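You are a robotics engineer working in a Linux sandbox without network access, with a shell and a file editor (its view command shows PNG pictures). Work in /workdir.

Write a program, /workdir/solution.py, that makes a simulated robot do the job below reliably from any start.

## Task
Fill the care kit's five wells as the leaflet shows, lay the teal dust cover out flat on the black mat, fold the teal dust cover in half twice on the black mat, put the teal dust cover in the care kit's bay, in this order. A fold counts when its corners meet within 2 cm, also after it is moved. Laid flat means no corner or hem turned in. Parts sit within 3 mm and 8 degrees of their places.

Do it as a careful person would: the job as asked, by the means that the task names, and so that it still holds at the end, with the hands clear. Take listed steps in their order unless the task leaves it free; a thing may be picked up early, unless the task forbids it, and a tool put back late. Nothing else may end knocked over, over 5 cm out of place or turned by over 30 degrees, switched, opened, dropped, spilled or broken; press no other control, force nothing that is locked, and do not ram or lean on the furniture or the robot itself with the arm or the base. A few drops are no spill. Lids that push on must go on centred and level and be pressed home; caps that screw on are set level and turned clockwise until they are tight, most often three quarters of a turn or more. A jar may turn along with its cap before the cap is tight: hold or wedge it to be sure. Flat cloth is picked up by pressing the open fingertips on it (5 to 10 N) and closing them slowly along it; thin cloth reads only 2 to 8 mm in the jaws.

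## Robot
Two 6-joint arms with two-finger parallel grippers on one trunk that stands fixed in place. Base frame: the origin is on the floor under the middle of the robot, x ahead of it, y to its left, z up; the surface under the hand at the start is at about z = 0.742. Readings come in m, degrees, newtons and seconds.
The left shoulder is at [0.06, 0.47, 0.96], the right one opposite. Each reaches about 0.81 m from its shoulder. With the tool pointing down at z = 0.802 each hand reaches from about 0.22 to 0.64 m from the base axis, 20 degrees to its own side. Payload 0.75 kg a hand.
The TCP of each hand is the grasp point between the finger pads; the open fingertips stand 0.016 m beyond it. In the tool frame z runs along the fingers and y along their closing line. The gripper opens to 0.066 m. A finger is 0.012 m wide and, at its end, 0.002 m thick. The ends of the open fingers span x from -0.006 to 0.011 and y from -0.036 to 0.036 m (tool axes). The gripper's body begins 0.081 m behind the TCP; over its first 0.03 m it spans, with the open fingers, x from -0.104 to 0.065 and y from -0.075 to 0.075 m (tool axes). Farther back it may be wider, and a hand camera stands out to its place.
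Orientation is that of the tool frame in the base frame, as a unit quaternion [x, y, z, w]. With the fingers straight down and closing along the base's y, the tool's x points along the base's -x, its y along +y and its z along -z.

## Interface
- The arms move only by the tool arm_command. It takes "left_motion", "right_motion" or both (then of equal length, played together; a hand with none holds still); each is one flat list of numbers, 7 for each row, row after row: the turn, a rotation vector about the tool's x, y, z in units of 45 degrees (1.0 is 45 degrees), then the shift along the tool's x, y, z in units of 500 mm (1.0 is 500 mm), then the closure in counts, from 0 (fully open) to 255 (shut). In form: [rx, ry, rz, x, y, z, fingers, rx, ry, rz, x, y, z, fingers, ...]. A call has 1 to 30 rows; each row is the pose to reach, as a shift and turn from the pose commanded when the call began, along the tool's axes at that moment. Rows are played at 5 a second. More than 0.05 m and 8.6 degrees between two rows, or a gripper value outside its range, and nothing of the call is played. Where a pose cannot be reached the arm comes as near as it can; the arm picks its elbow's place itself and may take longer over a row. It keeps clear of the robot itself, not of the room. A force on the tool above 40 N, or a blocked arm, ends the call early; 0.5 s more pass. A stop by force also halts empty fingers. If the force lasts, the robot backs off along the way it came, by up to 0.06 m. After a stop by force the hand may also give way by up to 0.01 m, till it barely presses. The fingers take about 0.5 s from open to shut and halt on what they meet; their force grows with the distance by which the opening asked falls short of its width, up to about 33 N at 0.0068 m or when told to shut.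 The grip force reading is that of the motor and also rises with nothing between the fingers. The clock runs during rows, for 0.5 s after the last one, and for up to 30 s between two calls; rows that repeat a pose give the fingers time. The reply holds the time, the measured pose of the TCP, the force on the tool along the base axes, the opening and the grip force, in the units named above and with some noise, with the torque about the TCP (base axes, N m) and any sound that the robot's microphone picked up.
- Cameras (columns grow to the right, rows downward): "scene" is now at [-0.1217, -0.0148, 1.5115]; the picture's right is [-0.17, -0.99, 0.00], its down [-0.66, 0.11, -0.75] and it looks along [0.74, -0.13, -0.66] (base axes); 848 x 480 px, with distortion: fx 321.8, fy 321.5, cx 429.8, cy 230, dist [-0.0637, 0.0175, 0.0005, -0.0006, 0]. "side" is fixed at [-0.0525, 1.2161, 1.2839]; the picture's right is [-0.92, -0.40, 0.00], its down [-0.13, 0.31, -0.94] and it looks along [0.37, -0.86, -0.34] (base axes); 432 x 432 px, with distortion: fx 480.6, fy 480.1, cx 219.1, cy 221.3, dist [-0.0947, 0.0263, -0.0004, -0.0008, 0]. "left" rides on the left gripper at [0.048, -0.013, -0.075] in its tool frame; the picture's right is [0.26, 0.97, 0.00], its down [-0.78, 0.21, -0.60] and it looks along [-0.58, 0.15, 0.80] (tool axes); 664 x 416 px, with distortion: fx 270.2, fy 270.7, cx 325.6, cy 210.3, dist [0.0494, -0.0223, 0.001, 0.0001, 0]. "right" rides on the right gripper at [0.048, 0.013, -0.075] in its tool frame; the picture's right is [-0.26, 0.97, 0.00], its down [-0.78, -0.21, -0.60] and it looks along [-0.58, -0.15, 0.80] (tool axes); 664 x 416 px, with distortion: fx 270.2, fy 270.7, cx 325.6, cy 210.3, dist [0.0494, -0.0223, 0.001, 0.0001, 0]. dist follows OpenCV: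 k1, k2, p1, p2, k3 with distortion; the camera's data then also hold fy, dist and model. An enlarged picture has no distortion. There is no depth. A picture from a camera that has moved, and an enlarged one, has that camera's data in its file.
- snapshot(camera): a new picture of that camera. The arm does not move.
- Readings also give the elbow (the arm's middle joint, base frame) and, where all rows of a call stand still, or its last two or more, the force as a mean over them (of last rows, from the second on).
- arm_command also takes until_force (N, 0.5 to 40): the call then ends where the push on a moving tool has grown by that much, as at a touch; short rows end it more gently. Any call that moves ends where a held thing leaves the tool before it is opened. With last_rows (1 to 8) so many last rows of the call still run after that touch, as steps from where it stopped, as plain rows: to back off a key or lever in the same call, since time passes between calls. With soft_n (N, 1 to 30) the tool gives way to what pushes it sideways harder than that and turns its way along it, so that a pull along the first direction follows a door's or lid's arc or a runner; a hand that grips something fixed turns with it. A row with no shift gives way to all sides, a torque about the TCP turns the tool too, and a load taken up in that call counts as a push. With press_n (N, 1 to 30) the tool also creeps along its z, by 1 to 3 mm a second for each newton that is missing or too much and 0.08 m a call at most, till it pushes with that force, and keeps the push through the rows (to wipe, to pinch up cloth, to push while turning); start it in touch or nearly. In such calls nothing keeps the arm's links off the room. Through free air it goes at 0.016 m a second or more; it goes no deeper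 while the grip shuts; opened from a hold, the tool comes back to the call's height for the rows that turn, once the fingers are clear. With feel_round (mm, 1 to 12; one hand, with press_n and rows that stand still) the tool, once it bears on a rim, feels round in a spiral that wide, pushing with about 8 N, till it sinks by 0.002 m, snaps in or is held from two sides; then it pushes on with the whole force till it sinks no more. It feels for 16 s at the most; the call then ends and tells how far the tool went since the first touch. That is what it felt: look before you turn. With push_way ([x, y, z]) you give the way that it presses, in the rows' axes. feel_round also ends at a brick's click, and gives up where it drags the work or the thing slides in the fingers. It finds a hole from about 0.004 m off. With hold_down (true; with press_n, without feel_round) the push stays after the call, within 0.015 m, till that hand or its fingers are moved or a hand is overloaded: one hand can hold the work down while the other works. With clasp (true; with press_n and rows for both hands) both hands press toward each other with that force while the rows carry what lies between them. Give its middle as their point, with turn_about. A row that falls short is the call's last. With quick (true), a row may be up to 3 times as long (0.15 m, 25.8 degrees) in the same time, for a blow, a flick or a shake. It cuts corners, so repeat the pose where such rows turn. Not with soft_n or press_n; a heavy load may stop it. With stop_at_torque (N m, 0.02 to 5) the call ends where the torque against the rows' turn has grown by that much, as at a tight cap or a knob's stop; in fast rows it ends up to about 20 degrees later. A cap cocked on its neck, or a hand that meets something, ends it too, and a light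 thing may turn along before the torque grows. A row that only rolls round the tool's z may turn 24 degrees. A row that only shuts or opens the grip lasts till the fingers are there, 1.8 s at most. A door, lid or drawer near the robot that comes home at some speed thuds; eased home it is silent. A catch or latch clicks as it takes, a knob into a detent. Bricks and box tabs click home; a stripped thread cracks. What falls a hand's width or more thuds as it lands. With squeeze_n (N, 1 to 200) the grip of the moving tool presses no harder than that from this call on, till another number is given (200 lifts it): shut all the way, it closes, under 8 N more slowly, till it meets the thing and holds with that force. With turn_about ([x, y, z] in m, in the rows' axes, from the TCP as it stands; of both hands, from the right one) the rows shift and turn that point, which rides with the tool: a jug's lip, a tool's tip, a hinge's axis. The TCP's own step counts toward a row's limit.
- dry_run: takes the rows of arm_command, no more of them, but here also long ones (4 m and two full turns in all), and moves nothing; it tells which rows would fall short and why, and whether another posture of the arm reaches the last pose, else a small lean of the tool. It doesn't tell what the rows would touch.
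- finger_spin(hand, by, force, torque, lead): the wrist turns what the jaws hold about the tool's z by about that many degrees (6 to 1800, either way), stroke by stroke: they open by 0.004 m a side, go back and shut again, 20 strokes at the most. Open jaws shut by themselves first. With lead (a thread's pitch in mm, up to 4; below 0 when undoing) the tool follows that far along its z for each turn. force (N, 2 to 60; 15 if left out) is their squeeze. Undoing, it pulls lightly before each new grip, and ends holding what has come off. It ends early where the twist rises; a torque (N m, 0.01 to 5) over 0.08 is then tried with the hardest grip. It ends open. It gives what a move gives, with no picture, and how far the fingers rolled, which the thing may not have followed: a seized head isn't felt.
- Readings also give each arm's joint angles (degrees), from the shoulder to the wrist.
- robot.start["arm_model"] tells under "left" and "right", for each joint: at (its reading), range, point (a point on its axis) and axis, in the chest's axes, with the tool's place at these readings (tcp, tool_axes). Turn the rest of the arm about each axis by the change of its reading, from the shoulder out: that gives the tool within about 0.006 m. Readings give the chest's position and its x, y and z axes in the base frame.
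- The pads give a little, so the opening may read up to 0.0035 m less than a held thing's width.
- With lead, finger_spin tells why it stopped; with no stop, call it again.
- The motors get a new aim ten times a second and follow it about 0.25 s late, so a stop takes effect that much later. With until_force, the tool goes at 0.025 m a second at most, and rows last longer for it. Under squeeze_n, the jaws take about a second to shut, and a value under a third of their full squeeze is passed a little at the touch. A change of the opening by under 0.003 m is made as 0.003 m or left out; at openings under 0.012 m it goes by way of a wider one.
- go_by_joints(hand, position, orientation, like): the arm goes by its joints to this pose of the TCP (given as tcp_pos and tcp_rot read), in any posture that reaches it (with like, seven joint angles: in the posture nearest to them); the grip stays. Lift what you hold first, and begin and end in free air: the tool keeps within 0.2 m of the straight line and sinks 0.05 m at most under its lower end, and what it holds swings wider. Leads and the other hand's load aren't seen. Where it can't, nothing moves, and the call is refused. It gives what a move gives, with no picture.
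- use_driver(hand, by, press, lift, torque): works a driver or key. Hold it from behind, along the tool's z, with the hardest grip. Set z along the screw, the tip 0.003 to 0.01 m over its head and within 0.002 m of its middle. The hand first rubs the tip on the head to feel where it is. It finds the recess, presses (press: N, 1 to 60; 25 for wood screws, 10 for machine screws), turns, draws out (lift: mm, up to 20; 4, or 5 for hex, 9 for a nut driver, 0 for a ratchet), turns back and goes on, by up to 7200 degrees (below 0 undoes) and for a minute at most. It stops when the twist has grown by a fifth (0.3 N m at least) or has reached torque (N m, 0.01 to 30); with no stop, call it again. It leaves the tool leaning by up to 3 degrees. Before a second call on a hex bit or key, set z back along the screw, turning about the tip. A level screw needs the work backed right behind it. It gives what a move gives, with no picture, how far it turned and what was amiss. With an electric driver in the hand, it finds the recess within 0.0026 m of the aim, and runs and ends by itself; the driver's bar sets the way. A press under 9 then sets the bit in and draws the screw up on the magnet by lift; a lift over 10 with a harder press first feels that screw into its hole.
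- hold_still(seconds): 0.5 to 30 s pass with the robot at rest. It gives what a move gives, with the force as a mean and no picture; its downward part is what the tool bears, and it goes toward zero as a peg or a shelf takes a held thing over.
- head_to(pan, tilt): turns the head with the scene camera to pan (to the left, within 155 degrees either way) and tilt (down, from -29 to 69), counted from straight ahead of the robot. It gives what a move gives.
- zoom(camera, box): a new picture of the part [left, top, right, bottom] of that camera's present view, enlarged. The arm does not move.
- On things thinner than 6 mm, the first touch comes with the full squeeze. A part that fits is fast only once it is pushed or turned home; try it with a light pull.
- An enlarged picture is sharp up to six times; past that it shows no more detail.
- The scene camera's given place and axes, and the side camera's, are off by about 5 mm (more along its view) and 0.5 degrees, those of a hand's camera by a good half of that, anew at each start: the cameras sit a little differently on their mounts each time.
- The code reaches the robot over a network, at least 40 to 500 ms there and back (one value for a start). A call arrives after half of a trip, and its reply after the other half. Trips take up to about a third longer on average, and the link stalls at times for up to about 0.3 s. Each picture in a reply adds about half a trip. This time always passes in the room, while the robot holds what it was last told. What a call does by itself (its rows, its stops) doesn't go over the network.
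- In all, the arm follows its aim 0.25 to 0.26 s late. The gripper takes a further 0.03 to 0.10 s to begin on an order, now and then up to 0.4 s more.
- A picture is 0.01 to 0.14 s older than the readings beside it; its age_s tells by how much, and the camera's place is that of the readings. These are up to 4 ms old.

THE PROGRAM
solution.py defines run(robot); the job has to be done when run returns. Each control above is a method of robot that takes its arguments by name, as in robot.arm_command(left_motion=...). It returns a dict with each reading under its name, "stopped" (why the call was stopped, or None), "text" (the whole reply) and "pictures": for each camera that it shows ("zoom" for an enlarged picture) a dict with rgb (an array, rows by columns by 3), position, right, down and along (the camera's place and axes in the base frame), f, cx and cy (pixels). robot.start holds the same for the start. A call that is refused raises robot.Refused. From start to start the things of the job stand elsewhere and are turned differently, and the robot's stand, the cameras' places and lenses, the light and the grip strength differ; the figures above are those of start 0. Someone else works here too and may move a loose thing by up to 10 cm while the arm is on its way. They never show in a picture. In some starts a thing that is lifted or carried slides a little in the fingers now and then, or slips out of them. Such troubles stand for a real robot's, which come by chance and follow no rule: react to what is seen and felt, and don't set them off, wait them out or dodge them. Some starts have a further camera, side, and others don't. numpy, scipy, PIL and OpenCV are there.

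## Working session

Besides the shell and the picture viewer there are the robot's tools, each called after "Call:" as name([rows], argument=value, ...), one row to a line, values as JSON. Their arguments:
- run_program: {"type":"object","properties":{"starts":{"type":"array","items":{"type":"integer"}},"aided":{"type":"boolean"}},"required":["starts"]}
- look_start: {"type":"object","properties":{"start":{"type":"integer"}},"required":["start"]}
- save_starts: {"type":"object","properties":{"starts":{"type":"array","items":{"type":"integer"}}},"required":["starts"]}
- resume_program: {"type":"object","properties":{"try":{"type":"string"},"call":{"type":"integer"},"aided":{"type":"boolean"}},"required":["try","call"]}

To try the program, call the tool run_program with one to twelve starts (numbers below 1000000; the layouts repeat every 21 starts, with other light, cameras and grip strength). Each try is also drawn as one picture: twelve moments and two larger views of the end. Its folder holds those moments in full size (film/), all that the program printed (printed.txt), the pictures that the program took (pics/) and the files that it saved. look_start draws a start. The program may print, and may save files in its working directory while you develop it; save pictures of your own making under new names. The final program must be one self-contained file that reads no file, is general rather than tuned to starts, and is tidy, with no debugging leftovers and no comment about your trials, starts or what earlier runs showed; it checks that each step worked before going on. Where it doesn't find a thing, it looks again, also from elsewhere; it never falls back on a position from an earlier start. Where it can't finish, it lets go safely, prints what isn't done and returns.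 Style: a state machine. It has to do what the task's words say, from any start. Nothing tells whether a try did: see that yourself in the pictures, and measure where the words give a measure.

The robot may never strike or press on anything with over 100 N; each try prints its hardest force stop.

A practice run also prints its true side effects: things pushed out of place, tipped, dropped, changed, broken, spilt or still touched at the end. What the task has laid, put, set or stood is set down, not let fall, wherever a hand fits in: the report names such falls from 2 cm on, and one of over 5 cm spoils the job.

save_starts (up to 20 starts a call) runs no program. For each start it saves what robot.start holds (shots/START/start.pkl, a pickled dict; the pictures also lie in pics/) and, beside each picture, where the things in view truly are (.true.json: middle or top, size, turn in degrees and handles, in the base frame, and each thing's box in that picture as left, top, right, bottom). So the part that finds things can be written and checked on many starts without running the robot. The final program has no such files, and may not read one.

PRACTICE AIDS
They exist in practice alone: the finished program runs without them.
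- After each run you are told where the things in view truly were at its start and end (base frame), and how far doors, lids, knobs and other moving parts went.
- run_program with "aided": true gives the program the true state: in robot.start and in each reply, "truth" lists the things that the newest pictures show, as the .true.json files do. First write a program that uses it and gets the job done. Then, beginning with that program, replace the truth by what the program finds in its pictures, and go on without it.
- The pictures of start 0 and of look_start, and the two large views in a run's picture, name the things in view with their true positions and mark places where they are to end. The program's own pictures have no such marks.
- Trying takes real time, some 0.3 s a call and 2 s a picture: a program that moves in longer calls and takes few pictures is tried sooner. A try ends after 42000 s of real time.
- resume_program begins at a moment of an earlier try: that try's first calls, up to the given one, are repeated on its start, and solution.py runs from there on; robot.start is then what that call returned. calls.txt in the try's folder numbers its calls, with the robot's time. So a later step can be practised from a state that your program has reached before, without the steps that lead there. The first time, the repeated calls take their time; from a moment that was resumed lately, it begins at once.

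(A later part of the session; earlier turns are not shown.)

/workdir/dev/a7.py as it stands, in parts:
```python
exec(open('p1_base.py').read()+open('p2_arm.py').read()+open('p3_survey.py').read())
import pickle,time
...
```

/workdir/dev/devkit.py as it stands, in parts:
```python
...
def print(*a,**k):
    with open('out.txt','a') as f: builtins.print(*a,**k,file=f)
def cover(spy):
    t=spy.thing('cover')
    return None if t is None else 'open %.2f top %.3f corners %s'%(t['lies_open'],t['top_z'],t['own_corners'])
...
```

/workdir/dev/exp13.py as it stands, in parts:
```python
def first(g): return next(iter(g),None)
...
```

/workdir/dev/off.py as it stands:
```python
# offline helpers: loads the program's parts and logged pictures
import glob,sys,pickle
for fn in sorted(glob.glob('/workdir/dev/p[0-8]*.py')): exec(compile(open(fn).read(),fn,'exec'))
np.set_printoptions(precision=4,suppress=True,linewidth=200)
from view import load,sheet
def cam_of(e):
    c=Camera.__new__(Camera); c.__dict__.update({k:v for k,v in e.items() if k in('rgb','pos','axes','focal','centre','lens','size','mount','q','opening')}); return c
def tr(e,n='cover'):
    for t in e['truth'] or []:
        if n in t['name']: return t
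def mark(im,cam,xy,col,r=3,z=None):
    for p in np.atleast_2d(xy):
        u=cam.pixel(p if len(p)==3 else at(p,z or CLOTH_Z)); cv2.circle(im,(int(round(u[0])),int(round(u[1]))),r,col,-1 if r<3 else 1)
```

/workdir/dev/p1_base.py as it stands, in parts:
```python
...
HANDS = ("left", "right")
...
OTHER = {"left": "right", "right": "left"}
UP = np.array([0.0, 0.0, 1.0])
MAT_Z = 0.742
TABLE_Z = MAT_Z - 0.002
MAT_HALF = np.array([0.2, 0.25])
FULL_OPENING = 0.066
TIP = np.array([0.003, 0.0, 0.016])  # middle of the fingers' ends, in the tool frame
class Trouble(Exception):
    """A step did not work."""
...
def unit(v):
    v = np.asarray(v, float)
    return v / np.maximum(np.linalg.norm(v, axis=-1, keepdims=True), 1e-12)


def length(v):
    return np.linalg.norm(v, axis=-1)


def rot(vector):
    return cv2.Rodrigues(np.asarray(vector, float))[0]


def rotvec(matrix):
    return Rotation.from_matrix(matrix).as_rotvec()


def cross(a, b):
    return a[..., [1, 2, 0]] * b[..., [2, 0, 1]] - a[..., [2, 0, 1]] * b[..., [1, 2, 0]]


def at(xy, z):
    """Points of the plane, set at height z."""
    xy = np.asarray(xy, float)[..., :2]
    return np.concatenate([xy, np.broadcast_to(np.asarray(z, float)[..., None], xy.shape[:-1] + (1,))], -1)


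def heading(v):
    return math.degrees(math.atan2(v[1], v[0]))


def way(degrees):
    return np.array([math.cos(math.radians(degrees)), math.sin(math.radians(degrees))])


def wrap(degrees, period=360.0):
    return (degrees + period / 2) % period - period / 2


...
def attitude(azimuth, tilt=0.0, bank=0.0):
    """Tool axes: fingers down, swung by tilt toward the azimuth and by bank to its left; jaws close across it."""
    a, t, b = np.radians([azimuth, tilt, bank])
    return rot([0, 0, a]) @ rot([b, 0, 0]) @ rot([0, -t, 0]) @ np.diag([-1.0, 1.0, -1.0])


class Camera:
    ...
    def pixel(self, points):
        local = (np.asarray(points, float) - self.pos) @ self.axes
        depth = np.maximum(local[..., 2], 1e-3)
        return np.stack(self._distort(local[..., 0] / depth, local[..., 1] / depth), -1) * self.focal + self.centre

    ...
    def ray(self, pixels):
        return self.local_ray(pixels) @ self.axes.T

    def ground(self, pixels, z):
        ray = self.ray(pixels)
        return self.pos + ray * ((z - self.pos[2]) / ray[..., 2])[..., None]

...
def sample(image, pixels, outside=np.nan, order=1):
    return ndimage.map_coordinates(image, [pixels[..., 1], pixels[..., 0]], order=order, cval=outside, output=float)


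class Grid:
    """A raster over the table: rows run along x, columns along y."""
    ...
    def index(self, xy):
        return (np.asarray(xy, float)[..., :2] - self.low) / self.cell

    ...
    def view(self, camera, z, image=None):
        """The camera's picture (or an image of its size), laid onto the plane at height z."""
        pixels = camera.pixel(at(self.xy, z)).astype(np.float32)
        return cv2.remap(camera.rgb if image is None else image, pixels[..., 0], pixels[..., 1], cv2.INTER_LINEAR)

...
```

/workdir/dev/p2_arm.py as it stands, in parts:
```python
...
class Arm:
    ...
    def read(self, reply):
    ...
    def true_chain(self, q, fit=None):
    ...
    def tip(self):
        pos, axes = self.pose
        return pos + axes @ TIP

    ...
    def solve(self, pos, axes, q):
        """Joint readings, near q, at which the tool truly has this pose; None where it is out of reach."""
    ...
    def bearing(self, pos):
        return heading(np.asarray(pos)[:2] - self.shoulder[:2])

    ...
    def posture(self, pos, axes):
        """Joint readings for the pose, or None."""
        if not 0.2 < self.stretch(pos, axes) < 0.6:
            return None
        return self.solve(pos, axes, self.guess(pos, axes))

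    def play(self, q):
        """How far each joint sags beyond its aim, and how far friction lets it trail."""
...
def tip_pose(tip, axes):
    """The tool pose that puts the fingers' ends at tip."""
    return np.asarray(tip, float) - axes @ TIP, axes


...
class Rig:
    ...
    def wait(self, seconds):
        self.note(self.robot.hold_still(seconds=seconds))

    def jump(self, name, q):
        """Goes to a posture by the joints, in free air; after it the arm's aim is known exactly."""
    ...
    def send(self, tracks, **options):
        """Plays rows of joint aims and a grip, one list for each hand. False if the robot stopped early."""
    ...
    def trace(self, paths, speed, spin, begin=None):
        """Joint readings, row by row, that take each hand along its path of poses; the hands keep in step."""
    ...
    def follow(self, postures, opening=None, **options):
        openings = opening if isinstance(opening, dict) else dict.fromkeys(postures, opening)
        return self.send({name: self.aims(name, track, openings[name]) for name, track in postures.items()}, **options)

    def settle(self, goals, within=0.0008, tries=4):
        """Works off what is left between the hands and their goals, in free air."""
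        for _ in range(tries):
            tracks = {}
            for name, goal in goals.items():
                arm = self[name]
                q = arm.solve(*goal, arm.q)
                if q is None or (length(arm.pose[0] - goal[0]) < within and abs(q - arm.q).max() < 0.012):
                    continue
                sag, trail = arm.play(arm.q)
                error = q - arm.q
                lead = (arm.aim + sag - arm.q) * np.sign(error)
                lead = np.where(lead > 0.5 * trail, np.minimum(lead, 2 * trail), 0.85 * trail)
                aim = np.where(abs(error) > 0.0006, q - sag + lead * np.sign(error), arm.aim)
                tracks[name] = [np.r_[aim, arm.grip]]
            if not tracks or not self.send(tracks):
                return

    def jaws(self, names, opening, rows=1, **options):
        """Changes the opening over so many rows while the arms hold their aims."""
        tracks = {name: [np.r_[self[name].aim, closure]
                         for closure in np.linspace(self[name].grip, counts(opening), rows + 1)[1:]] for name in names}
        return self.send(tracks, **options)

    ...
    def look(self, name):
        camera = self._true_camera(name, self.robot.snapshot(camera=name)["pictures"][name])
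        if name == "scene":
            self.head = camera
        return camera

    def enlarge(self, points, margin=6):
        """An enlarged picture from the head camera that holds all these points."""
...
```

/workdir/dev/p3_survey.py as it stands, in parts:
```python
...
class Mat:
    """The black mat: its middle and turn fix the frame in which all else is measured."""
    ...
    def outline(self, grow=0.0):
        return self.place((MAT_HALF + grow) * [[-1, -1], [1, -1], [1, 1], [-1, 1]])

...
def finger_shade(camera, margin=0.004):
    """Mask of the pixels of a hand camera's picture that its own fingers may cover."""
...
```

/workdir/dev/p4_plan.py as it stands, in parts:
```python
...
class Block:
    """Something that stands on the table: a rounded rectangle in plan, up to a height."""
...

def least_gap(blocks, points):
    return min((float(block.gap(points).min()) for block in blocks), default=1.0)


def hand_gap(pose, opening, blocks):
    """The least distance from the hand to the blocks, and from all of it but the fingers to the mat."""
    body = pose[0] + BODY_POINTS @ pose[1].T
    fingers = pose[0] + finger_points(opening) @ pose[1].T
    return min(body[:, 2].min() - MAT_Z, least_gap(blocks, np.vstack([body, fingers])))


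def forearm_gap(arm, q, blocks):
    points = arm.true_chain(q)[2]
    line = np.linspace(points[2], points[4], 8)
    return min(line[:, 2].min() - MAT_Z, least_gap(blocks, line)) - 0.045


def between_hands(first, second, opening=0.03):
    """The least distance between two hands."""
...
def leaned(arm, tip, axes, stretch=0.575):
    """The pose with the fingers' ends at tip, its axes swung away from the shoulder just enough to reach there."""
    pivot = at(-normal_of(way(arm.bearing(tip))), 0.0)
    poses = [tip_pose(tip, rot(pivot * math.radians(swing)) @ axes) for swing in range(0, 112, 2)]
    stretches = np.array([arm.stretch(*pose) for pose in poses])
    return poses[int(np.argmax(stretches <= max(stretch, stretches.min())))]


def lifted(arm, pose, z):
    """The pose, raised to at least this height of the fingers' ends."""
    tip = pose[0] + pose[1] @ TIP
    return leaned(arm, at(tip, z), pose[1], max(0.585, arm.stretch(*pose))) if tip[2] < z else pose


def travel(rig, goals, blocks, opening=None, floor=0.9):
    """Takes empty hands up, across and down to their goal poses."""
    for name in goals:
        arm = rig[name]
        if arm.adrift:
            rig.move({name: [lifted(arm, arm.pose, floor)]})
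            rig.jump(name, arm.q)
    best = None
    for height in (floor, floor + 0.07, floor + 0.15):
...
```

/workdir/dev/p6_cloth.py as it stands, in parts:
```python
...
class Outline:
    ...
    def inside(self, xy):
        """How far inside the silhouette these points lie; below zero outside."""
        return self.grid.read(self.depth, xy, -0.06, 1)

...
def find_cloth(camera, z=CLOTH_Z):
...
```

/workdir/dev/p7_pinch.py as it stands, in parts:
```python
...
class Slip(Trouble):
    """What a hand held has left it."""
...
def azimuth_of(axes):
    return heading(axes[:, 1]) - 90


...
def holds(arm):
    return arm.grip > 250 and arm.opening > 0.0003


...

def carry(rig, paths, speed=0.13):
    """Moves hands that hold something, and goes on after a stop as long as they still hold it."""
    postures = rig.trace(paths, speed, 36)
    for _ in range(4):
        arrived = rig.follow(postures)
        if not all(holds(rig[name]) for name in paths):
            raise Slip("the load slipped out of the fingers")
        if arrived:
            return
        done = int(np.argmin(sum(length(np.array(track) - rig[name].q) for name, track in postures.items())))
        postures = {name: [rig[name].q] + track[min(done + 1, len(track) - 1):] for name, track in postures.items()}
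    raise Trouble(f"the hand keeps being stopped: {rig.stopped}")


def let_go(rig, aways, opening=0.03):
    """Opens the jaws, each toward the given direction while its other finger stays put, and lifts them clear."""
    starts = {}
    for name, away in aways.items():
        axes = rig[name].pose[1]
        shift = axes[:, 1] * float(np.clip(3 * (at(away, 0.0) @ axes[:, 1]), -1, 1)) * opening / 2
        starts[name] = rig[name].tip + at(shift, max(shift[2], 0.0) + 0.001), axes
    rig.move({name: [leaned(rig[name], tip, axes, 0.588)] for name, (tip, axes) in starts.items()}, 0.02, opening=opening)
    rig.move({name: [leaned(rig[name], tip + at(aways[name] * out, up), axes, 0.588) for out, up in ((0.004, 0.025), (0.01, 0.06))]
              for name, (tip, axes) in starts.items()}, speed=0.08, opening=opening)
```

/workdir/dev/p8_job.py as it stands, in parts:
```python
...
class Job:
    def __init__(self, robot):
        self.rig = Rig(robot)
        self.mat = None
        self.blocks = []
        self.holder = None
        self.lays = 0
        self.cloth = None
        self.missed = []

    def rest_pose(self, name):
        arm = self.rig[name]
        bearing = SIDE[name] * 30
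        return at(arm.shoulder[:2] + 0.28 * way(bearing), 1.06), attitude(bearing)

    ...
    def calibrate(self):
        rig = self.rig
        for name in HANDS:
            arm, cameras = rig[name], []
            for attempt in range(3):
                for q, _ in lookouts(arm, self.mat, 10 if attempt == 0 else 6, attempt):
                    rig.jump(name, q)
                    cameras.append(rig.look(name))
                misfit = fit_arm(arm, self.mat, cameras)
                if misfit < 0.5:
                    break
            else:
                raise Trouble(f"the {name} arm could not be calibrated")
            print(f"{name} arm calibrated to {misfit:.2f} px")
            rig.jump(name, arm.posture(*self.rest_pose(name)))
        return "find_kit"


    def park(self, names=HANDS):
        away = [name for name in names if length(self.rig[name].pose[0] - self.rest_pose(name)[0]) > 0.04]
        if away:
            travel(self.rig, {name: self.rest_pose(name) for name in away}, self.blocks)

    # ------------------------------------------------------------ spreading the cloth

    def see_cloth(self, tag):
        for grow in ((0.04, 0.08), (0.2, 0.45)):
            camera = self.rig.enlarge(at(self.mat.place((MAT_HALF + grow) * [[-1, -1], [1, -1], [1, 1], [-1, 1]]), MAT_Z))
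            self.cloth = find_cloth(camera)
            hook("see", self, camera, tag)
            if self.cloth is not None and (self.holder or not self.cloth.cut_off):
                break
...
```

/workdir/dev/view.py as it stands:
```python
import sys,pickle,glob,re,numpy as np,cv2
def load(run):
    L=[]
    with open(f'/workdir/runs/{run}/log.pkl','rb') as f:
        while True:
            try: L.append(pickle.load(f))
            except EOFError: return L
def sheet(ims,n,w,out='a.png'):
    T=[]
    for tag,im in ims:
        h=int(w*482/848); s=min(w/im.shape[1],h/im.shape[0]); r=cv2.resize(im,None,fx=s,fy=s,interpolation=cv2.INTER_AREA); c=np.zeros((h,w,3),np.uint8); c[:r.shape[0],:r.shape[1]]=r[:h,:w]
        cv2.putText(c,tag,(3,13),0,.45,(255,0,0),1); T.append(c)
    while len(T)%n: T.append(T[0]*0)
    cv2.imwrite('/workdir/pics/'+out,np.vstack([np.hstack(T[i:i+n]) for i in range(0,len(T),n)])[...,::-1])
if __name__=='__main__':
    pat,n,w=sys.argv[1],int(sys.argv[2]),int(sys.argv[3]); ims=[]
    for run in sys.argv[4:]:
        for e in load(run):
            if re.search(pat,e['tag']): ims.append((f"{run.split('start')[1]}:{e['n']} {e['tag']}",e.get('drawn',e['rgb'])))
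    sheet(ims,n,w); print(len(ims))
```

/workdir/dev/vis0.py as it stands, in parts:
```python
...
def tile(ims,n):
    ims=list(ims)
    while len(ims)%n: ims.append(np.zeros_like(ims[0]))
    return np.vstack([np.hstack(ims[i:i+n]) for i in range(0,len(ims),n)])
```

```bash
cd /workdir/dev; cat > p5_items.py <<'E'

# ---------------------------------------------------------------- seeing the containers and the kit

# hue: middle and half width of its colour; rings: (height, radius) of its coloured part; label: heights of the
# white band; grip: height at which the pads take it
Item = collections.namedtuple("Item", "name hue saturation radius height rings label grip")
Place = collections.namedtuple("Place", "foot axis")

ITEMS = (  # in the leaflet's order, which is that of the wells from left to right
    Item("grease tub", (124, 33), 0.28, 0.0245, 0.048, ((0.0, 0.0232), (0.037, 0.0248), (0.047, 0.0247)), (0.009, 0.027), 0.04),
    Item("oil bottle", (26.5, 7), 0.47, 0.0165, 0.098, ((0.0, 0.0164), (0.056, 0.0169), (0.0624, 0.0088)), (0.019, 0.039), 0.046),
    Item("tap tube", (229, 16), 0.24, 0.0105, 0.088, ((0.0, 0.0095), (0.068, 0.0105), (0.0872, 0.0104)), (0.031, 0.047), 0.07),
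    Item("grease gun", (3, 15), 0.42, 0.0135, 0.098, ((0.0, 0.013), (0.0617, 0.0138)), (0.029, 0.047), 0.05),
    Item("fuse vial", (292, 40), 0.17, 0.008, 0.056, ((0.001, 0.0067), (0.043, 0.008), (0.0555, 0.008)), (0.026, 0.038), 0.043))

WELLS = np.array([0.0874, 0.0352, -0.0078, -0.0488, -0.091])  # along the insert, from its middle
WELL_RADII = np.array([0.0252, 0.0173, 0.0114, 0.0144, 0.0088])
WELL_Z = TABLE_Z + 0.024
FLOOR_Z = TABLE_Z + 0.004
RIM_Z = TABLE_Z + 0.034
COMPASS = np.array([way(angle) for angle in range(0, 360, 12)])


def colour_mask(camera, hue, saturation):
    hsv = cv2.cvtColor(cv2.GaussianBlur(camera.rgb.astype(np.float32) / 255, (0, 0), 0.8), cv2.COLOR_RGB2HSV)
    mask = (abs(wrap(hsv[..., 0] - hue[0])) < hue[1]) & (hsv[..., 1] > saturation) & (hsv[..., 1] * hsv[..., 2] > 0.07)
    return cv2.morphologyEx(mask.astype(np.uint8), cv2.MORPH_OPEN, np.ones((3, 3), np.uint8))


def patches(mask):
    """The outlines, in pixels, of the mask's parts."""
    contours = cv2.findContours(mask, cv2.RETR_EXTERNAL, cv2.CHAIN_APPROX_NONE)[0]
    return [contour[:, 0].astype(float) for contour in contours if len(contour) > 10]


def ring_points(rings, place):
    across = unit(cross(place.axis, UP if abs(place.axis[2]) < 0.7 else np.array([1.0, 0.0, 0.0])))
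    circle = COMPASS @ [across, cross(place.axis, across)]
    return np.vstack([place.foot + height * place.axis + radius * circle for height, radius in rings])


def hull_points(item, place, start=0.0):
    return ring_points(((start, item.radius), (item.height, item.radius)), place)


def middle_of(item, place):
    return place.foot + place.axis * item.height / 2


def lying(item, middle, turn, base):
    axis = at(way(turn), 0.0)
    return Place(at(middle, base + item.radius) - axis * item.height / 2, axis)


def block_of(item, place):
    level = length(place.axis[:2])
    top = middle_of(item, place)[2] + abs(place.axis[2]) * item.height / 2 + level * item.radius
    return Block(middle_of(item, place), top, item.radius, (level * item.height / 2, 0.0), heading(place.axis))


class Sighting:
    """How far patches of colour extend in each direction of a picture."""

    def __init__(self, camera, pixels):
        rays = camera.ray(pixels)
        ahead = unit(rays.mean(0))
        right = unit(cross(camera.axes[:, 1], ahead))
        self.pos, self.axes = camera.pos, np.array([right, cross(ahead, right), ahead]).T
        self.extent = self.extent_of(rays) + 0.5 / camera.focal[0]

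    def extent_of(self, rays):
        local = rays @ self.axes
        return ((local[:, :2] / np.maximum(local[:, 2:], 1e-3)) @ COMPASS.T).max(0)

    def excess(self, item, place):
        """By how many metres the patches reach beyond the item's outline; below zero where it may be hidden."""
        rays = ring_points(item.rings, place) - self.pos
        return (self.extent - self.extent_of(rays)) * length(rays.mean(0))


def fit_place(item, sightings, place, shifts, turns=()):
    """Fits the item's place to the sightings: (place, share of its outline that fits).

    shifts and turns are the vectors by which it may well be off, the turns in degrees about its middle.
    """
    shifts, turns = np.reshape(shifts, (-1, 3)), np.radians(np.reshape(turns, (-1, 3)))

    def place_at(x):
        axis = rot(x[len(shifts):] @ turns) @ place.axis
        return Place(middle_of(item, place) + x[:len(shifts)] @ shifts - axis * item.height / 2, axis)

    def excess(x):
        return np.concatenate([sighting.excess(item, place_at(x)) for sighting in sightings])

    def weighted(x):
        miss = excess(x) / scale
        return np.r_[np.sign(miss) * np.sqrt(np.where(miss < 0, np.log1p(miss ** 2), 2 * np.hypot(1, miss) - 2)),
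                     x * 0.0007 / scale]

    x = np.zeros(len(shifts) + len(turns))
    for scale in (0.004, 0.0007):
        x = least_squares(weighted, x, max_nfev=15, ftol=1e-3).x
    miss = excess(x)
    return place_at(x), float(np.mean(abs(miss) < 0.0015) - np.mean(miss > 0.003))


def label_fit(camera, mask, item, place):
    """The share of the item's near side that is coloured where it should be, and not on the label."""
    heights = np.arange(0.002, item.rings[-1][0] - 0.002, 0.001)
    facing = unit(cross(cross(place.axis, camera.pos - place.foot), place.axis))
    seen = sample(mask, camera.pixel(place.foot + np.outer(heights, place.axis) + 0.96 * item.radius * facing), 0, 0) > 0
    on_label = (heights > item.label[0]) & (heights < item.label[1])
    return float(seen[~on_label].mean() - seen[on_label].mean())


def find_item(camera, item, base_at):
    """The item, standing or lying where base_at knows of a support: (how well it fits, place) or None."""
    found, top, level = [], item.rings[-1][0], 0.02 * np.eye(3)[:2]
    mask = colour_mask(camera, item.hue, item.saturation)
    outlines = [outline for outline in patches(mask) if camera.ray(outline)[:, 2].max() < -0.15]
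    spots = [camera.ground(outline.mean(0), TABLE_Z + 0.02) for outline in outlines]
    groups = {tuple(k for k, other in enumerate(spots) if length(other - spot) < reach)
              for spot in spots if base_at(spot - [0.04, 0.0, 0.0]) or base_at(spot) for reach in (0.001, 0.05, 0.085)}
    for group in groups:
        pixels = np.vstack([outlines[k] for k in group])
        sighting, centre = Sighting(camera, pixels), (pixels.min(0) + pixels.max(0)) / 2
        base = base_at(camera.ground(centre, TABLE_Z + top / 2))
        flat = camera.ground(pixels, TABLE_Z + item.radius)[:, :2]
        if base is None or length(np.ptp(flat, axis=0)) < 1.5 * item.radius:
            continue
        fits = [fit_place(item, [sighting], Place(at(camera.ground(centre, base + top / 2), base), UP), level)]
        if min(fits[0][1], label_fit(camera, mask, item, fits[0][0])) < 0.7:
            turn = heading(np.linalg.eigh(np.cov(flat.T))[1][:, 1])
            for start in turn + np.arange(0, 360, 45 if top < 2.5 * item.radius else 180):
                middle = camera.ground(centre, base + item.radius)[:2] + way(start) * (item.height - top) / 2
                fits.append(fit_place(item, [sighting], lying(item, middle, start, base), level, 40 * UP))
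        found += [(share + label_fit(camera, mask, item, place) + 0.1 * place.axis[2], place)
                  for place, share in fits if share > 0.15 and base_at(middle_of(item, place))]
    best = max(found, key=lambda fit: fit[0], default=None)
    return best if best and best[0] > 0.75 else None


def sight_near(camera, item, place, margin):
    """The patches of the item's colour within its outline at this place, widened by the margin; or None."""
    points = ring_points(item.rings, place)
    hull = cv2.convexHull(camera.pixel(points).astype(np.float32))
    slack = margin * camera.focal[0] / length(points.mean(0) - camera.pos)
    near = [outline for outline in patches(colour_mask(camera, item.hue, item.saturation))
            if cv2.pointPolygonTest(hull, tuple(outline.mean(0).tolist()), True) > -slack]
    return Sighting(camera, np.vstack(near)) if near else None


class Kit:
    """The case, placed by the middle and the turn of its row of wells."""

    def __init__(self, centre, turn):
        self.centre, self.turn = np.array(centre, float), turn
        self.axes = np.array([way(turn), way(turn + 90)])
        self.bay = self.place([0.1865, 0.0])
        self.block = Block(self.place([0.1535, 0.0]), RIM_Z, half=(0.188, 0.12), turn=turn)

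    def place(self, local):
        return self.centre + np.asarray(local, float) @ self.axes

    def seat(self, number, z=FLOOR_Z):
        return Place(at(self.place([0.0, WELLS[number]]), z), UP)

    def mouths(self):
        """Points on the edges of the wells, and the outward way at each."""
        points = np.vstack([self.place([0.0, along]) + radius * COMPASS for along, radius in zip(WELLS, WELL_RADII)])
        return at(points, WELL_Z), at(np.tile(COMPASS, (len(WELLS), 1)), 0.0)


def find_kit(camera, on_table):
    """The kit, roughly, from the outline of its yellow insert; or None."""
    parts = [camera.ground(outline, WELL_Z)[:, :2] for outline in patches(colour_mask(camera, (48, 12), 0.6))]
    parts = sorted((part for part in parts if on_table(part.mean(0))), key=len, reverse=True)
    for count in range(1, min(len(parts), 6) + 1):
        centre, size, turn = cv2.minAreaRect(np.vstack(parts[:count]).astype(np.float32))
        if abs(max(size) - 0.227) < 0.012 and abs(min(size) - 0.064) < 0.012:
            return Kit(centre - np.array([0.004, -0.002]), wrap(turn + 90 * (size[0] > size[1]), 180))
    return None


def fit_kit(camera, kit, screens):
    """The kit's place from the wells' edges that these sets of points do not hide: (kit, share of each edge that fits)."""
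    light = cv2.GaussianBlur(camera.rgb.astype(np.float32), (0, 0), 0.6)
    yellow = light[..., :2].min(2) - light[..., 2]
    hidden = (finger_shade(camera, 0.002) if hasattr(camera, "mount") else np.zeros(yellow.shape)).astype(np.uint8)
    for screen in screens:
        cv2.fillConvexPoly(hidden, cv2.convexHull(np.clip(camera.pixel(screen), -2000, 2000).astype(np.int32)), 1)
    yellow[hidden > 0] = np.nan

    def misfit(x):
        points, outward = Kit(kit.centre + x[:2], kit.turn + x[2]).mouths()
        return np.r_[((edges - points[shown]) * outward[shown]).sum(1), x[2] * 0.001]

    x = np.zeros(3)
    for reach in (0.007, 0.003):
        points, outward = Kit(kit.centre + x[:2], kit.turn + x[2]).mouths()
        steps = np.arange(-reach, reach + 0.0001, 0.0002)
        profiles = sample(yellow, camera.pixel(points[:, None] + steps[:, None] * outward[:, None]))
        level = 0.66 * max(np.percentile(np.r_[profiles[~np.isnan(profiles)], 0], 90), 60)
        rises = (np.nan_to_num(profiles[:, :-1], nan=level) < level) & (np.nan_to_num(profiles[:, 1:]) >= level)
        shown = rises.any(1)
        if shown.sum() < 8:
            return kit, np.zeros(len(WELLS))
        crossing = np.where(rises, abs(steps[:-1]), 1).argmin(1)
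        edges = (points + (steps[crossing, None] + 0.0001) * outward)[shown]
        x = least_squares(misfit, x, loss="cauchy", f_scale=reach / 8, x_scale=[0.001, 0.001, 1]).x
    shown[shown] = abs(misfit(x)[:-1]) < 0.001
    return Kit(kit.centre + x[:2], kit.turn + x[2]), shown.reshape(len(WELLS), -1).mean(1)


def find_leaflet(camera, mat):
    """Blocks for the leaflet that leans back behind the mat, from its white foot; none if it does not show."""
    grid = Grid(mat.centre + [0.16, -0.35], mat.centre + [0.33, 0.5], 0.003)
    plan = grid.view(camera, TABLE_Z).astype(float) + 1
    tint, bright = plan[..., 2] / plan[..., 0], plan.mean(2) > 0.6 * np.percentile(plan.mean(2), 90)
    parts, count = ndimage.label(bright & (tint > 1.1 * np.percentile(tint[bright], 15)))
    white = parts == 1 + np.argmax(np.bincount(parts.ravel(), minlength=2)[1:])
    columns = np.flatnonzero(white.any(0))
    if len(columns) < 80:
        return []
    front = grid.place(np.c_[white.argmax(0)[columns], columns])
    turn = -math.degrees(math.atan(np.median((front[30:, 0] - front[:-30, 0]) / (front[30:, 1] - front[:-30, 1]))))
    local = front @ np.array([way(turn), way(turn + 90)]).T
    foot = local[local[:, 0] < np.median(local[:, 0]) + 0.01]
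    middle = np.median(foot[:, 0]) * way(turn) + (foot[:, 1].min() + foot[:, 1].max()) / 2 * way(turn + 90)
    return [Block(middle + way(turn) * (0.2 + back) / 2, TABLE_Z + height, half=((0.2 - back) / 2, 0.215), turn=turn)
            for back, height in ((-0.004, 0.06), (0.022, 0.14), (0.06, 0.27))]

E
cat > p7_moves.py <<'E'

# ---------------------------------------------------------------- handling the containers

SQUEEZE = 16.0

# the hand, how high on the item and how deep it grips, its axes there and at the goal, the goal, and whether that is a well
Move = collections.namedtuple("Move", "name height depth take put goal packs")


def swing_onto(start, end):
    """The shortest turn that takes one direction onto another."""
    normal = cross(start, end)
    return rot(unit(normal) * math.atan2(length(normal), start @ end))


def stands(place):
    return place.axis[2] > 0.8


def grip_pose(place, axes, height, depth):
    """The pose in which the fingers reach so deep past the item's axis, at this height on it."""
    return tip_pose(place.foot + height * place.axis + depth * axes[:, 2], axes)


def best_grip(arm, place, tilt, height, depth, opening, blocks):
    """The best axes for a hand that is tilted so far against the item's axis: (cost, axes) or None."""
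    options, frame = [], swing_onto(UP, place.axis)
    for azimuth in heading(place.axis) + np.arange(0, 360, 15):
        axes = frame @ attitude(azimuth, tilt)
        pose = grip_pose(place, axes, height, depth)
        swing, stretch = wrap(azimuth_of(axes) - arm.bearing(pose[0])), arm.stretch(*pose)
        if axes[2, 2] < -0.55 and abs(axes[2, 1]) < 0.2 and abs(swing) < 140 and 0.24 < stretch < 0.583:
            gap = hand_gap(pose, opening, blocks)
            if gap > 0.003:
                cost = 8 * (1 + axes[2, 2]) + (swing / 90) ** 2 + 60 * max(stretch - 0.565, 0) + 200 * max(0.016 - gap, 0)
                options.append((cost, axes, pose))
    for cost, axes, pose in sorted(options, key=lambda option: option[0]):
        q = arm.posture(*pose)
        if q is not None and abs(q[5]) < 2.6 and abs(q[4]) > 0.3 and forearm_gap(arm, q, blocks) > 0.01:
            return cost, axes
    return None


def clear_opening(item, packs=False):
    return min(2 * item.radius + (0.009 if packs else 0.022), FULL_OPENING)


def plan_move(arms, item, place, goal, blocks, packs=False):
    """The best way for one of these arms to take the item from its place to the goal; or None."""
    if stands(place):
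        tilts, height, depth = (0, 10, 20, 30, 40), item.grip, 0.007
    else:
        tilts = (-45, 45, -36, 36, -54, 54) if stands(goal) else (-90, 90, -70, 70, -55, 55)
        height, depth = item.height / 2, min(item.radius - 0.004, 0.01)
    moves = []
    for arm, tilt in itertools.product(arms, tilts):
        take = best_grip(arm, place, tilt, height, depth, clear_opening(item), blocks)
        put = take and best_grip(arm, goal, tilt, height, depth, clear_opening(item, packs), blocks)
        if put:
            moves.append((take[0] + put[0], Move(arm.name, height, depth, take[1], put[1], goal, packs)))
    return min(moves, key=lambda move: move[0])[1] if moves else None


class Load:
    """An item in a hand, and its place in the tool's frame."""

    def __init__(self, arm, item, place):
        self.arm, self.item = arm, item
        pos, axes = arm.pose
        self.foot, self.axis = (place.foot - pos) @ axes * [1, 0, 1], unit(place.axis @ axes * [1, 0, 1])

    @property
    def place(self):
        pos, axes = self.arm.pose
        return Place(pos + axes @ self.foot, axes @ self.axis)

    @property
    def points(self):
        return hull_points(self.item, Place(self.foot, self.axis))

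    def held(self):
        return abs(self.arm.opening - 2 * self.item.radius + 0.001) < 0.006

    def pose_for(self, place, axes):
        """The tool's pose, with axes near these, that brings the item to this place."""
        axes = swing_onto(axes @ self.axis, place.axis) @ axes
        return place.foot - axes @ self.foot, axes

    def review(self, camera):
        """Finds out from the hand's picture whether the item has slid in the fingers."""
        pos, axes = self.arm.pose
        sighting, place = sight_near(camera, self.item, self.place, 0.008), self.place
        if sighting is None:
            raise Slip(f"the {self.item.name} does not show in the hand")
        shifts = [0.001 * cross(place.axis, axes[:, 1]), 0.0005 * axes[:, 1], 0.004 * place.axis]
        seen, share = fit_place(self.item, [sighting], place, shifts, [1.5 * axes[:, 1]])
        hook("review", self, seen, share)
        if share > 0.3:
            self.foot, self.axis = (seen.foot - pos) @ axes, seen.axis @ axes
E
python3 - <<'E'
s=open('p2_arm.py').read()
a=s.index('    def settle('); b=s.index('    def jaws(')
s=s[:a]+'''    def creep(self, name, goal, rows=1):
        """Rows to a near goal that lead each joint by as much as it trails now, if it goes on the same way."""
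        arm = self[name]
        q = arm.solve(*goal, arm.q)
        if q is None:
            raise Trouble(f"the {name} hand cannot reach {np.round(goal[0], 3)}")
        sag, trail = arm.play(arm.q)
        error = q - arm.q
        lead = (arm.aim + sag - arm.q) * np.sign(error)
        lead = np.where(lead > 0.5 * trail, np.minimum(lead, 2 * trail), 0.85 * trail) * np.sign(error)
        return [np.r_[np.where(abs(error) > 0.0006, step - arm.play(step)[0] + lead, arm.aim), arm.grip]
                for step in np.linspace(arm.q, q, rows + 1)[1:]]

    def settle(self, goals, within=0.0008, tries=4):
        """Works off what is left between the hands and their goals, in free air."""
        for _ in range(tries):
            tracks = {name: self.creep(name, (pos, axes)) for name, (pos, axes) in goals.items()
                      if length(self[name].pose[0] - pos) > within or length(rotvec(self[name].pose[1].T @ axes)) > 0.012}
            if not tracks or not self.send(tracks):
                return

'''+s[b:]
open('p2_arm.py','w').write(s)
s=open('p4_plan.py').read()
a=s.index('def travel(')
s=s[:a]+'''def route(rig, goals, blocks, floors, load=None):
    """Postures that take hands up, across at the lowest clear one of these heights, and down to their goal poses.

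    load holds the points, in the tool's frame, of what a hand carries.
    """
    best = None
    for floor in floors:
        try:
            rise = rig.trace({name: [lifted(rig[name], rig[name].pose, floor)] for name in goals}, 0.2, 38)
            above = {name: rig[name].posture(*lifted(rig[name], goal, floor)) for name, goal in goals.items()}
            if any(q is None for q in above.values()):
                continue
            descent = rig.trace({name: [goal] for name, goal in goals.items()}, 0.18, 38, above)
        except Trouble:
            continue
        rows = 1 + int(max(np.max(abs(above[name] - rise[name][-1]) / np.radians([4.5, 5, 7, 8, 8, 8])) for name in goals))
        across = {name: np.linspace(rise[name][-1], above[name], rows + 1) for name in goals}
        gap = 1.0
        for k in range(rows + 1):
            poses = {name: rig[name].true_chain(across[name][k] if name in goals else rig[name].q)[:2] for name in HANDS}
            gap = min([gap, between_hands(*poses.values())] + [hand_gap(poses[name], 0.05, blocks) for name in goals])
            for name in goals if load is not None else ():
                points = poses[name][0] + load @ poses[name][1].T
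                gap = min(gap, least_gap(blocks, points), points[:, 2].min() - MAT_Z)
        if best is None or gap > best[0]:
            best = gap, {name: rise[name][:-1] + list(across[name]) + descent[name][1:] for name in goals}
        if gap > 0.018:
            break
    if best is None or best[0] < 0.005:
        raise Trouble("there is no clear way for the hand")
    return best[1]


def travel(rig, goals, blocks, opening=None, floor=0.9):
    """Takes empty hands up, across and down to their goal poses."""
    for name in goals:
        arm = rig[name]
        if arm.adrift:
            rig.move({name: [lifted(arm, arm.pose, floor)]})
            rig.jump(name, arm.q)
    if not rig.follow(route(rig, goals, blocks, (floor, floor + 0.07, floor + 0.15)), opening):
        raise Trouble(f"the hand was stopped on its way: {rig.stopped}")

'''
s=s.replace('''def least_gap(''','''class Heap(Block):
    """Crumpled cloth, within its silhouette."""

    def __init__(self, outline):
        super().__init__(outline.centre, MAT_Z + 0.075)
        self.outline = outline

    def aside(self, xy):
        return np.maximum(-self.outline.inside(xy), length(xy[..., :2] - self.centre) - 0.25)


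def least_gap(''')
open('p4_plan.py','w').write(s)
s=open('p7_pinch.py').read()
a=s.index('def carry('); b=s.index('def let_go(')
s=s[:a]+'''def carry_along(rig, postures):
    """Moves hands that hold something, and goes on after a stop as long as they still hold it."""
    for _ in range(4):
        arrived = rig.follow(postures)
        if not all(holds(rig[name]) for name in postures):
            raise Slip("the load slipped out of the fingers")
        if arrived:
            return
        done = int(np.argmin(sum(length(np.array(track) - rig[name].q) for name, track in postures.items())))
        postures = {name: [rig[name].q] + track[min(done + 1, len(track) - 1):] for name, track in postures.items()}
    raise Trouble(f"the hand keeps being stopped: {rig.stopped}")


def carry(rig, paths, speed=0.13):
    carry_along(rig, rig.trace(paths, speed, 36))


'''+s[b:]
open('p7_pinch.py','w').write(s)

s=open('p8_job.py').read()
s=s.replace('''        self.missed = []

    def rest_pose''','''        self.missed = []
        self.kit, self.leaflet, self.heap_block = None, [], []
        self.places, self.packed, self.tries = {}, set(), collections.Counter()
        self.number = self.move = self.load = self.head_sighting = None

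    def rest_pose''')
s=s.replace('return "find_kit"\n\n\n','return "next_item"\n\n')
a=s.index('    def park('); b=s.index('    # ------------------------------------------------------------ spreading')
s=s[:a]+'''    def resting(self, names):
        """The rest poses of those of these hands that are elsewhere."""
        return {name: self.rest_pose(name) for name in names if length(self.rig[name].pose[0] - self.rest_pose(name)[0]) > 0.04}

    def park(self, names=HANDS):
        if self.resting(names):
            travel(self.rig, self.resting(names), self.blocks)

    # ------------------------------------------------------------ filling the wells

    def on_table(self, point):
        x, y = self.mat.local(point)
        return -0.24 < x < 0.42 and abs(y) < 0.7 and all(block.aside(np.asarray(point)) > 0 for block in self.leaflet)

    def base_at(self, point):
        """The height of what would bear a thing here; None off the table."""
        if not self.on_table(point):
            return None
        if self.kit.block.aside(point) < 0:
            return FLOOR_Z if (point[:2] - self.kit.centre) @ self.kit.axes[0] > 0.035 else WELL_Z + 0.002
        return MAT_Z if (abs(self.mat.local(point)) < MAT_HALF).all() else TABLE_Z

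    def around(self, number):
        """All that stands on the table, but for this item and the case."""
        return self.leaflet + self.heap_block + [block_of(ITEMS[k], place) for k, place in self.places.items() if k != number]

    def screens(self, kit):
        return [hull_points(ITEMS[k], kit.seat(k), WELL_Z - FLOOR_Z + 0.004) for k in self.packed]

    def see_half(self, side):
        corners = self.mat.place([[x, side * y] for x in (-0.24, 0.27) for y in (-0.1, 0.66)])
        return self.rig.enlarge(np.vstack([at(corners, TABLE_Z), at(corners, TABLE_Z + 0.08)]))

    def see_kit(self):
        """Finds the case; returns the picture that shows it."""
        for side in (-1, 1, -1):
            camera = self.see_half(side)
            kit = find_kit(camera, self.on_table)
            if kit is not None:
                self.kit, shares = fit_kit(camera, kit, self.screens(kit))
                hook("kit", self, camera, shares)
                if shares.sum() > 0.5:
                    return camera
        raise Trouble("the care kit is not in sight")

    def seated(self, camera, number):
        item, seat = ITEMS[number], self.kit.seat(number)
        sighting = sight_near(camera, item, seat, 0.0)
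        if sighting is None:
            return False
        place, share = fit_place(item, [sighting], seat, np.diag([0.0003, 0.0003, 0.01]))
        hook("seated", self, number, place.foot - seat.foot, share)
        return share > 0.3 and length(place.foot - seat.foot) < 0.003

    def see_table(self):
        """Finds the leaflet, the case, the containers and the heap of the dust cover."""
        self.leaflet = self.leaflet or find_leaflet(self.rig.head, self.mat)
        cameras = [self.see_kit()]
        self.packed = {k for k in range(len(ITEMS)) if self.seated(cameras[0], k)}
        self.places = {k: self.kit.seat(k) for k in self.packed}
        if len(self.packed) < len(ITEMS):
            cameras.append(self.see_half(1))
            hook("left", self, cameras[1])
            self.see_items(cameras)
            heaps = [find_cloth(camera) for camera in cameras]
            self.heap_block = [Heap(heap) for heap in heaps if heap is not None]
        else:
            self.heap_block = []
        self.blocks = self.around(None) + [self.kit.block]

    def see_items(self, cameras):
        for k in set(range(len(ITEMS))) - set(self.places):
            fits = [fit for fit in (find_item(camera, ITEMS[k], self.base_at) for camera in cameras) if fit]
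            if fits:
                self.places[k] = max(fits, key=lambda fit: fit[0])[1]
                hook("found", self, k, fits)

    def next_item(self):
        self.park()
        self.see_table()
        waiting = [k for k in range(len(ITEMS)) if k not in self.packed and self.tries[k] < 7]
        if not waiting:
            self.heap_block = []
            self.blocks = self.around(None) + [self.kit.block]
            return "inspect"
        self.number = waiting[0]
        self.tries[self.number] += 1
        return "plan_item" if self.number in self.places else "search"

    def search(self):
        """Looks for a container with the hand cameras, from above."""
        rig, (x, y) = self.rig, self.mat.centre
        for name, spot in (("left", (x - 0.1, y + 0.45)), ("left", (x + 0.05, y + 0.3)), ("left", (x, max(y, 0.0))),
                           ("right", (x, min(y, 0.0))), ("right", (x - 0.05, y - 0.4))):
            goal = leaned(rig[name], at(spot, 0.98), attitude(rig[name].bearing(spot), -10))
            travel(rig, {name: goal, **self.resting([OTHER[name]])}, self.blocks, FULL_OPENING)
            self.see_items([rig.look(name)])
            if self.number in self.places:
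                return "plan_item"
        self.tries[self.number] += 3
        raise Trouble(f"the {ITEMS[self.number].name} is not in sight")

    def free_spots(self, item, blocks, cost):
        """Level places with room round them, the cheapest first."""
        spots = Grid(self.mat.centre - [0.17, 0.25], self.mat.centre + [0.14, 0.58], 0.02).xy.reshape(-1, 2)
        room = np.min([block.aside(spots) for block in blocks], 0) - item.radius
        edge = abs((abs(self.mat.local(spots)) - MAT_HALF).max(1)) - item.radius
        costs = np.where((room > 0.025) & (edge > 0.006), cost(spots) + 40 * np.maximum(0.07 - room, 0), np.inf)
        return [at(spots[k], self.base_at(spots[k])) for k in np.argsort(costs)[:24] if costs[k] < np.inf]

    def moves(self):
        """Ways to get the container into its well or nearer to that, the most direct first."""
        item, place, seat = ITEMS[self.number], self.places[self.number], self.kit.seat(self.number)
        arms, others = list(self.rig.arms.values()), self.around(self.number)
        blocks = others + [self.kit.block] * bool(self.kit.block.aside(middle_of(item, place)) > 0)

        def stretch(spots):
            return sum(40 * np.maximum(length(spots - arm.shoulder[:2]) - 0.55, 0) for arm in arms) + 8 * abs(spots[:, 0] - 0.38)

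        if stands(place):
            yield plan_move(arms, item, place, seat, others, True)
        for spot in self.free_spots(item, others + [self.kit.block], stretch):
            move = length(spot - place.foot) > 0.03 and plan_move(arms, item, place, Place(spot, UP), blocks)
            if move and plan_move(arms, item, move.goal, seat, others, True):
                yield move
        near = self.free_spots(item, others + [self.kit.block],
                               lambda spots: 10 * length(spots - [0.38, np.clip(place.foot[1], -0.35, 0.45)]))[::3]
        for spot in near:
            yield plan_move(arms, item, place, Place(spot, UP), blocks)
        for spot, arm in itertools.product(near, arms):
            yield plan_move([arm], item, place, lying(item, spot, arm.bearing(spot) + 180, spot[2]), blocks)

    def plan_item(self):
        self.move = next(filter(None, self.moves()), None)
        if self.move is None:
            self.tries[self.number] += 3
            raise Trouble(f"no hand can take the {ITEMS[self.number].name} where it is")
        hook("plan", self)
        return "grasp"

    def grasp(self):
        """Looks at the container again from just above, and takes it."""
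        rig, move, item, place = self.rig, self.move, ITEMS[self.number], self.places[self.number]
        name, arm, opening = move.name, rig[move.name], clear_opening(item)
        upright_on_base = place.axis[2] > 0.999 and self.kit.block.aside(place.foot) > 0
        sightings = [] if upright_on_base else [sight_near(rig.enlarge(hull_points(item, place), 12), item, place, 0.01)]
        above = block_of(item, place).top + (0.015 if upright_on_base else 0.06)
        hover = lifted(arm, grip_pose(place, move.take, move.height, move.depth), above)
        self.blocks = self.around(None) + [self.kit.block]
        travel(rig, {name: hover, **self.resting([OTHER[name]])}, self.blocks, opening, 0.87)
        camera = rig.look(name)
        sightings.append(sight_near(camera, item, place, 0.01 if upright_on_base else 0.05))
        if None in sightings:
            raise Trouble(f"the {item.name} is no longer where it was")
        if upright_on_base:
            seen, share = fit_place(item, sightings, place, 0.01 * np.eye(3)[:2])
        else:
            seen, share = fit_place(item, sightings, place, 0.02 * np.eye(3), 15 * np.eye(3))
        hook("grasp", self, camera, place, seen, share)
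        if share < 0.3:
            raise Trouble(f"the {item.name} does not stand as it did")
        self.places[self.number] = seen
        if length(middle_of(item, seen) - middle_of(item, place)) > 0.01 or seen.axis @ place.axis < 0.985:
            self.tries[self.number] += 1
            return "plan_item" if self.tries[self.number] < 7 else "next_item"
        pose = grip_pose(seen, swing_onto(place.axis, seen.axis) @ move.take, move.height, move.depth)
        if not rig.move({name: [pose]}, 0.08):
            raise Trouble(f"the hand was stopped at the {item.name}")
        rig.settle({name: pose}, 0.0012, 2)
        self.load = Load(arm, item, seen)
        hook("at", self, pose)
        for _ in range(2):
            if rig.jaws([name], 0.0, squeeze_n=SQUEEZE):
                break
        if not self.load.held():
            raise Slip(f"the fingers missed the {item.name}")
        return "deliver"

    def bring(self, place, axes):
        """Carries the load to this place in the air."""
        load, name = self.load, self.move.name
        goal = load.pose_for(place, axes)
        goal = leaned(load.arm, goal[0] + goal[1] @ TIP, goal[1], 0.587)
        lowest = load.arm.tip[2] + 0.025
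        carry_along(self.rig, route(self.rig, {name: goal}, self.around(self.number) + [self.kit.block],
                                    lowest + np.arange(0, 0.17, 0.02), load.points))
        if not load.held():
            raise Slip(f"the {load.item.name} has slipped")

    def deliver(self):
        """Carries the container to just above its goal, and looks how it sits in the hand."""
        move, load = self.move, self.load
        goal = self.kit.seat(self.number, WELL_Z + 0.032) if move.packs else Place(move.goal.foot + 0.02 * UP, move.goal.axis)
        self.bring(goal, move.put)
        camera = self.rig.look(move.name)
        hook("over", self, camera)
        load.review(camera)
        if not move.packs:
            return "set_down"
        grown = load.item._replace(radius=load.item.radius + 0.0015)
        kit, shares = fit_kit(camera, self.kit, self.screens(self.kit) + [hull_points(grown, load.place, -0.002)])
        hook("wells", self, kit, shares)
        if shares[self.number] > 0.2 or shares.sum() > 0.7:
            self.kit = kit
            return "insert"
        self.tries[self.number] += 1
        self.bring(Place(self.places[self.number].foot + 0.02 * UP, UP), move.take)
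        self.move = move._replace(goal=self.places[self.number], put=move.take, packs=False)
        return "set_down"

    def lower(self, place, rows):
        """Takes the load on to a place just below; returns by how much it stays above it."""
        rig, name = self.rig, self.move.name
        rig.send({name: rig.creep(name, self.load.pose_for(place, self.move.put), rows)})
        hook("lowered", self, place)
        if not self.load.held():
            raise Slip(f"the {self.load.item.name} has slipped")
        return self.load.place.foot[2] - place.foot[2]

    def release(self, opening):
        name, self.load = self.move.name, None
        self.rig.move({name: [self.rig[name].pose]}, opening=opening, squeeze_n=200)

    def set_down(self):
        goal = self.move.goal
        self.lower(Place(goal.foot + 0.005 * UP, goal.axis), 2)
        self.lower(Place(goal.foot - 0.003 * UP, goal.axis), 3)
        seen = self.load.place
        self.places[self.number] = Place(at(seen.foot, goal.foot[2]), goal.axis)
        self.release(clear_opening(ITEMS[self.number]))
        return "plan_item" if stands(goal) and self.tries[self.number] == 1 else "next_item"

    def insert(self):
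        """Lowers the container into its well, feeling for it if it meets the rim, and presses it home."""
        rig, number, load, name = self.rig, self.number, self.load, self.move.name
        for height, rows in ((0.015, 3), (0.007, 2)):
            self.lower(self.kit.seat(number, WELL_Z + height), rows)
        rig.settle({name: load.pose_for(self.kit.seat(number, WELL_Z + 0.006), self.move.put)}, 0.0008, 2)
        if self.lower(self.kit.seat(number, WELL_Z - 0.007), 4) > 0.005:
            rig.move({name: [load.arm.pose]})
            rig.send({name: [np.r_[load.arm.aim, load.arm.grip]] * 3}, press_n=12, feel_round=4, push_way=(-load.axis).tolist())
            load.arm.aim, load.arm.adrift = load.arm.q - load.arm.play(load.arm.q)[0], True
            hook("felt", self)
            if load.place.foot[2] > WELL_Z - 0.003:
                self.tries[number] += 1
                if self.tries[number] < 7:
                    return "deliver"
                raise Trouble(f"the {load.item.name} does not go into its well")
        seat = load.place.foot
        if self.lower(Place(at(seat, FLOOR_Z - 0.003), UP), 4) > 0.0055:
            self.lower(Place(at(seat, FLOOR_Z - 0.005), UP), 2)
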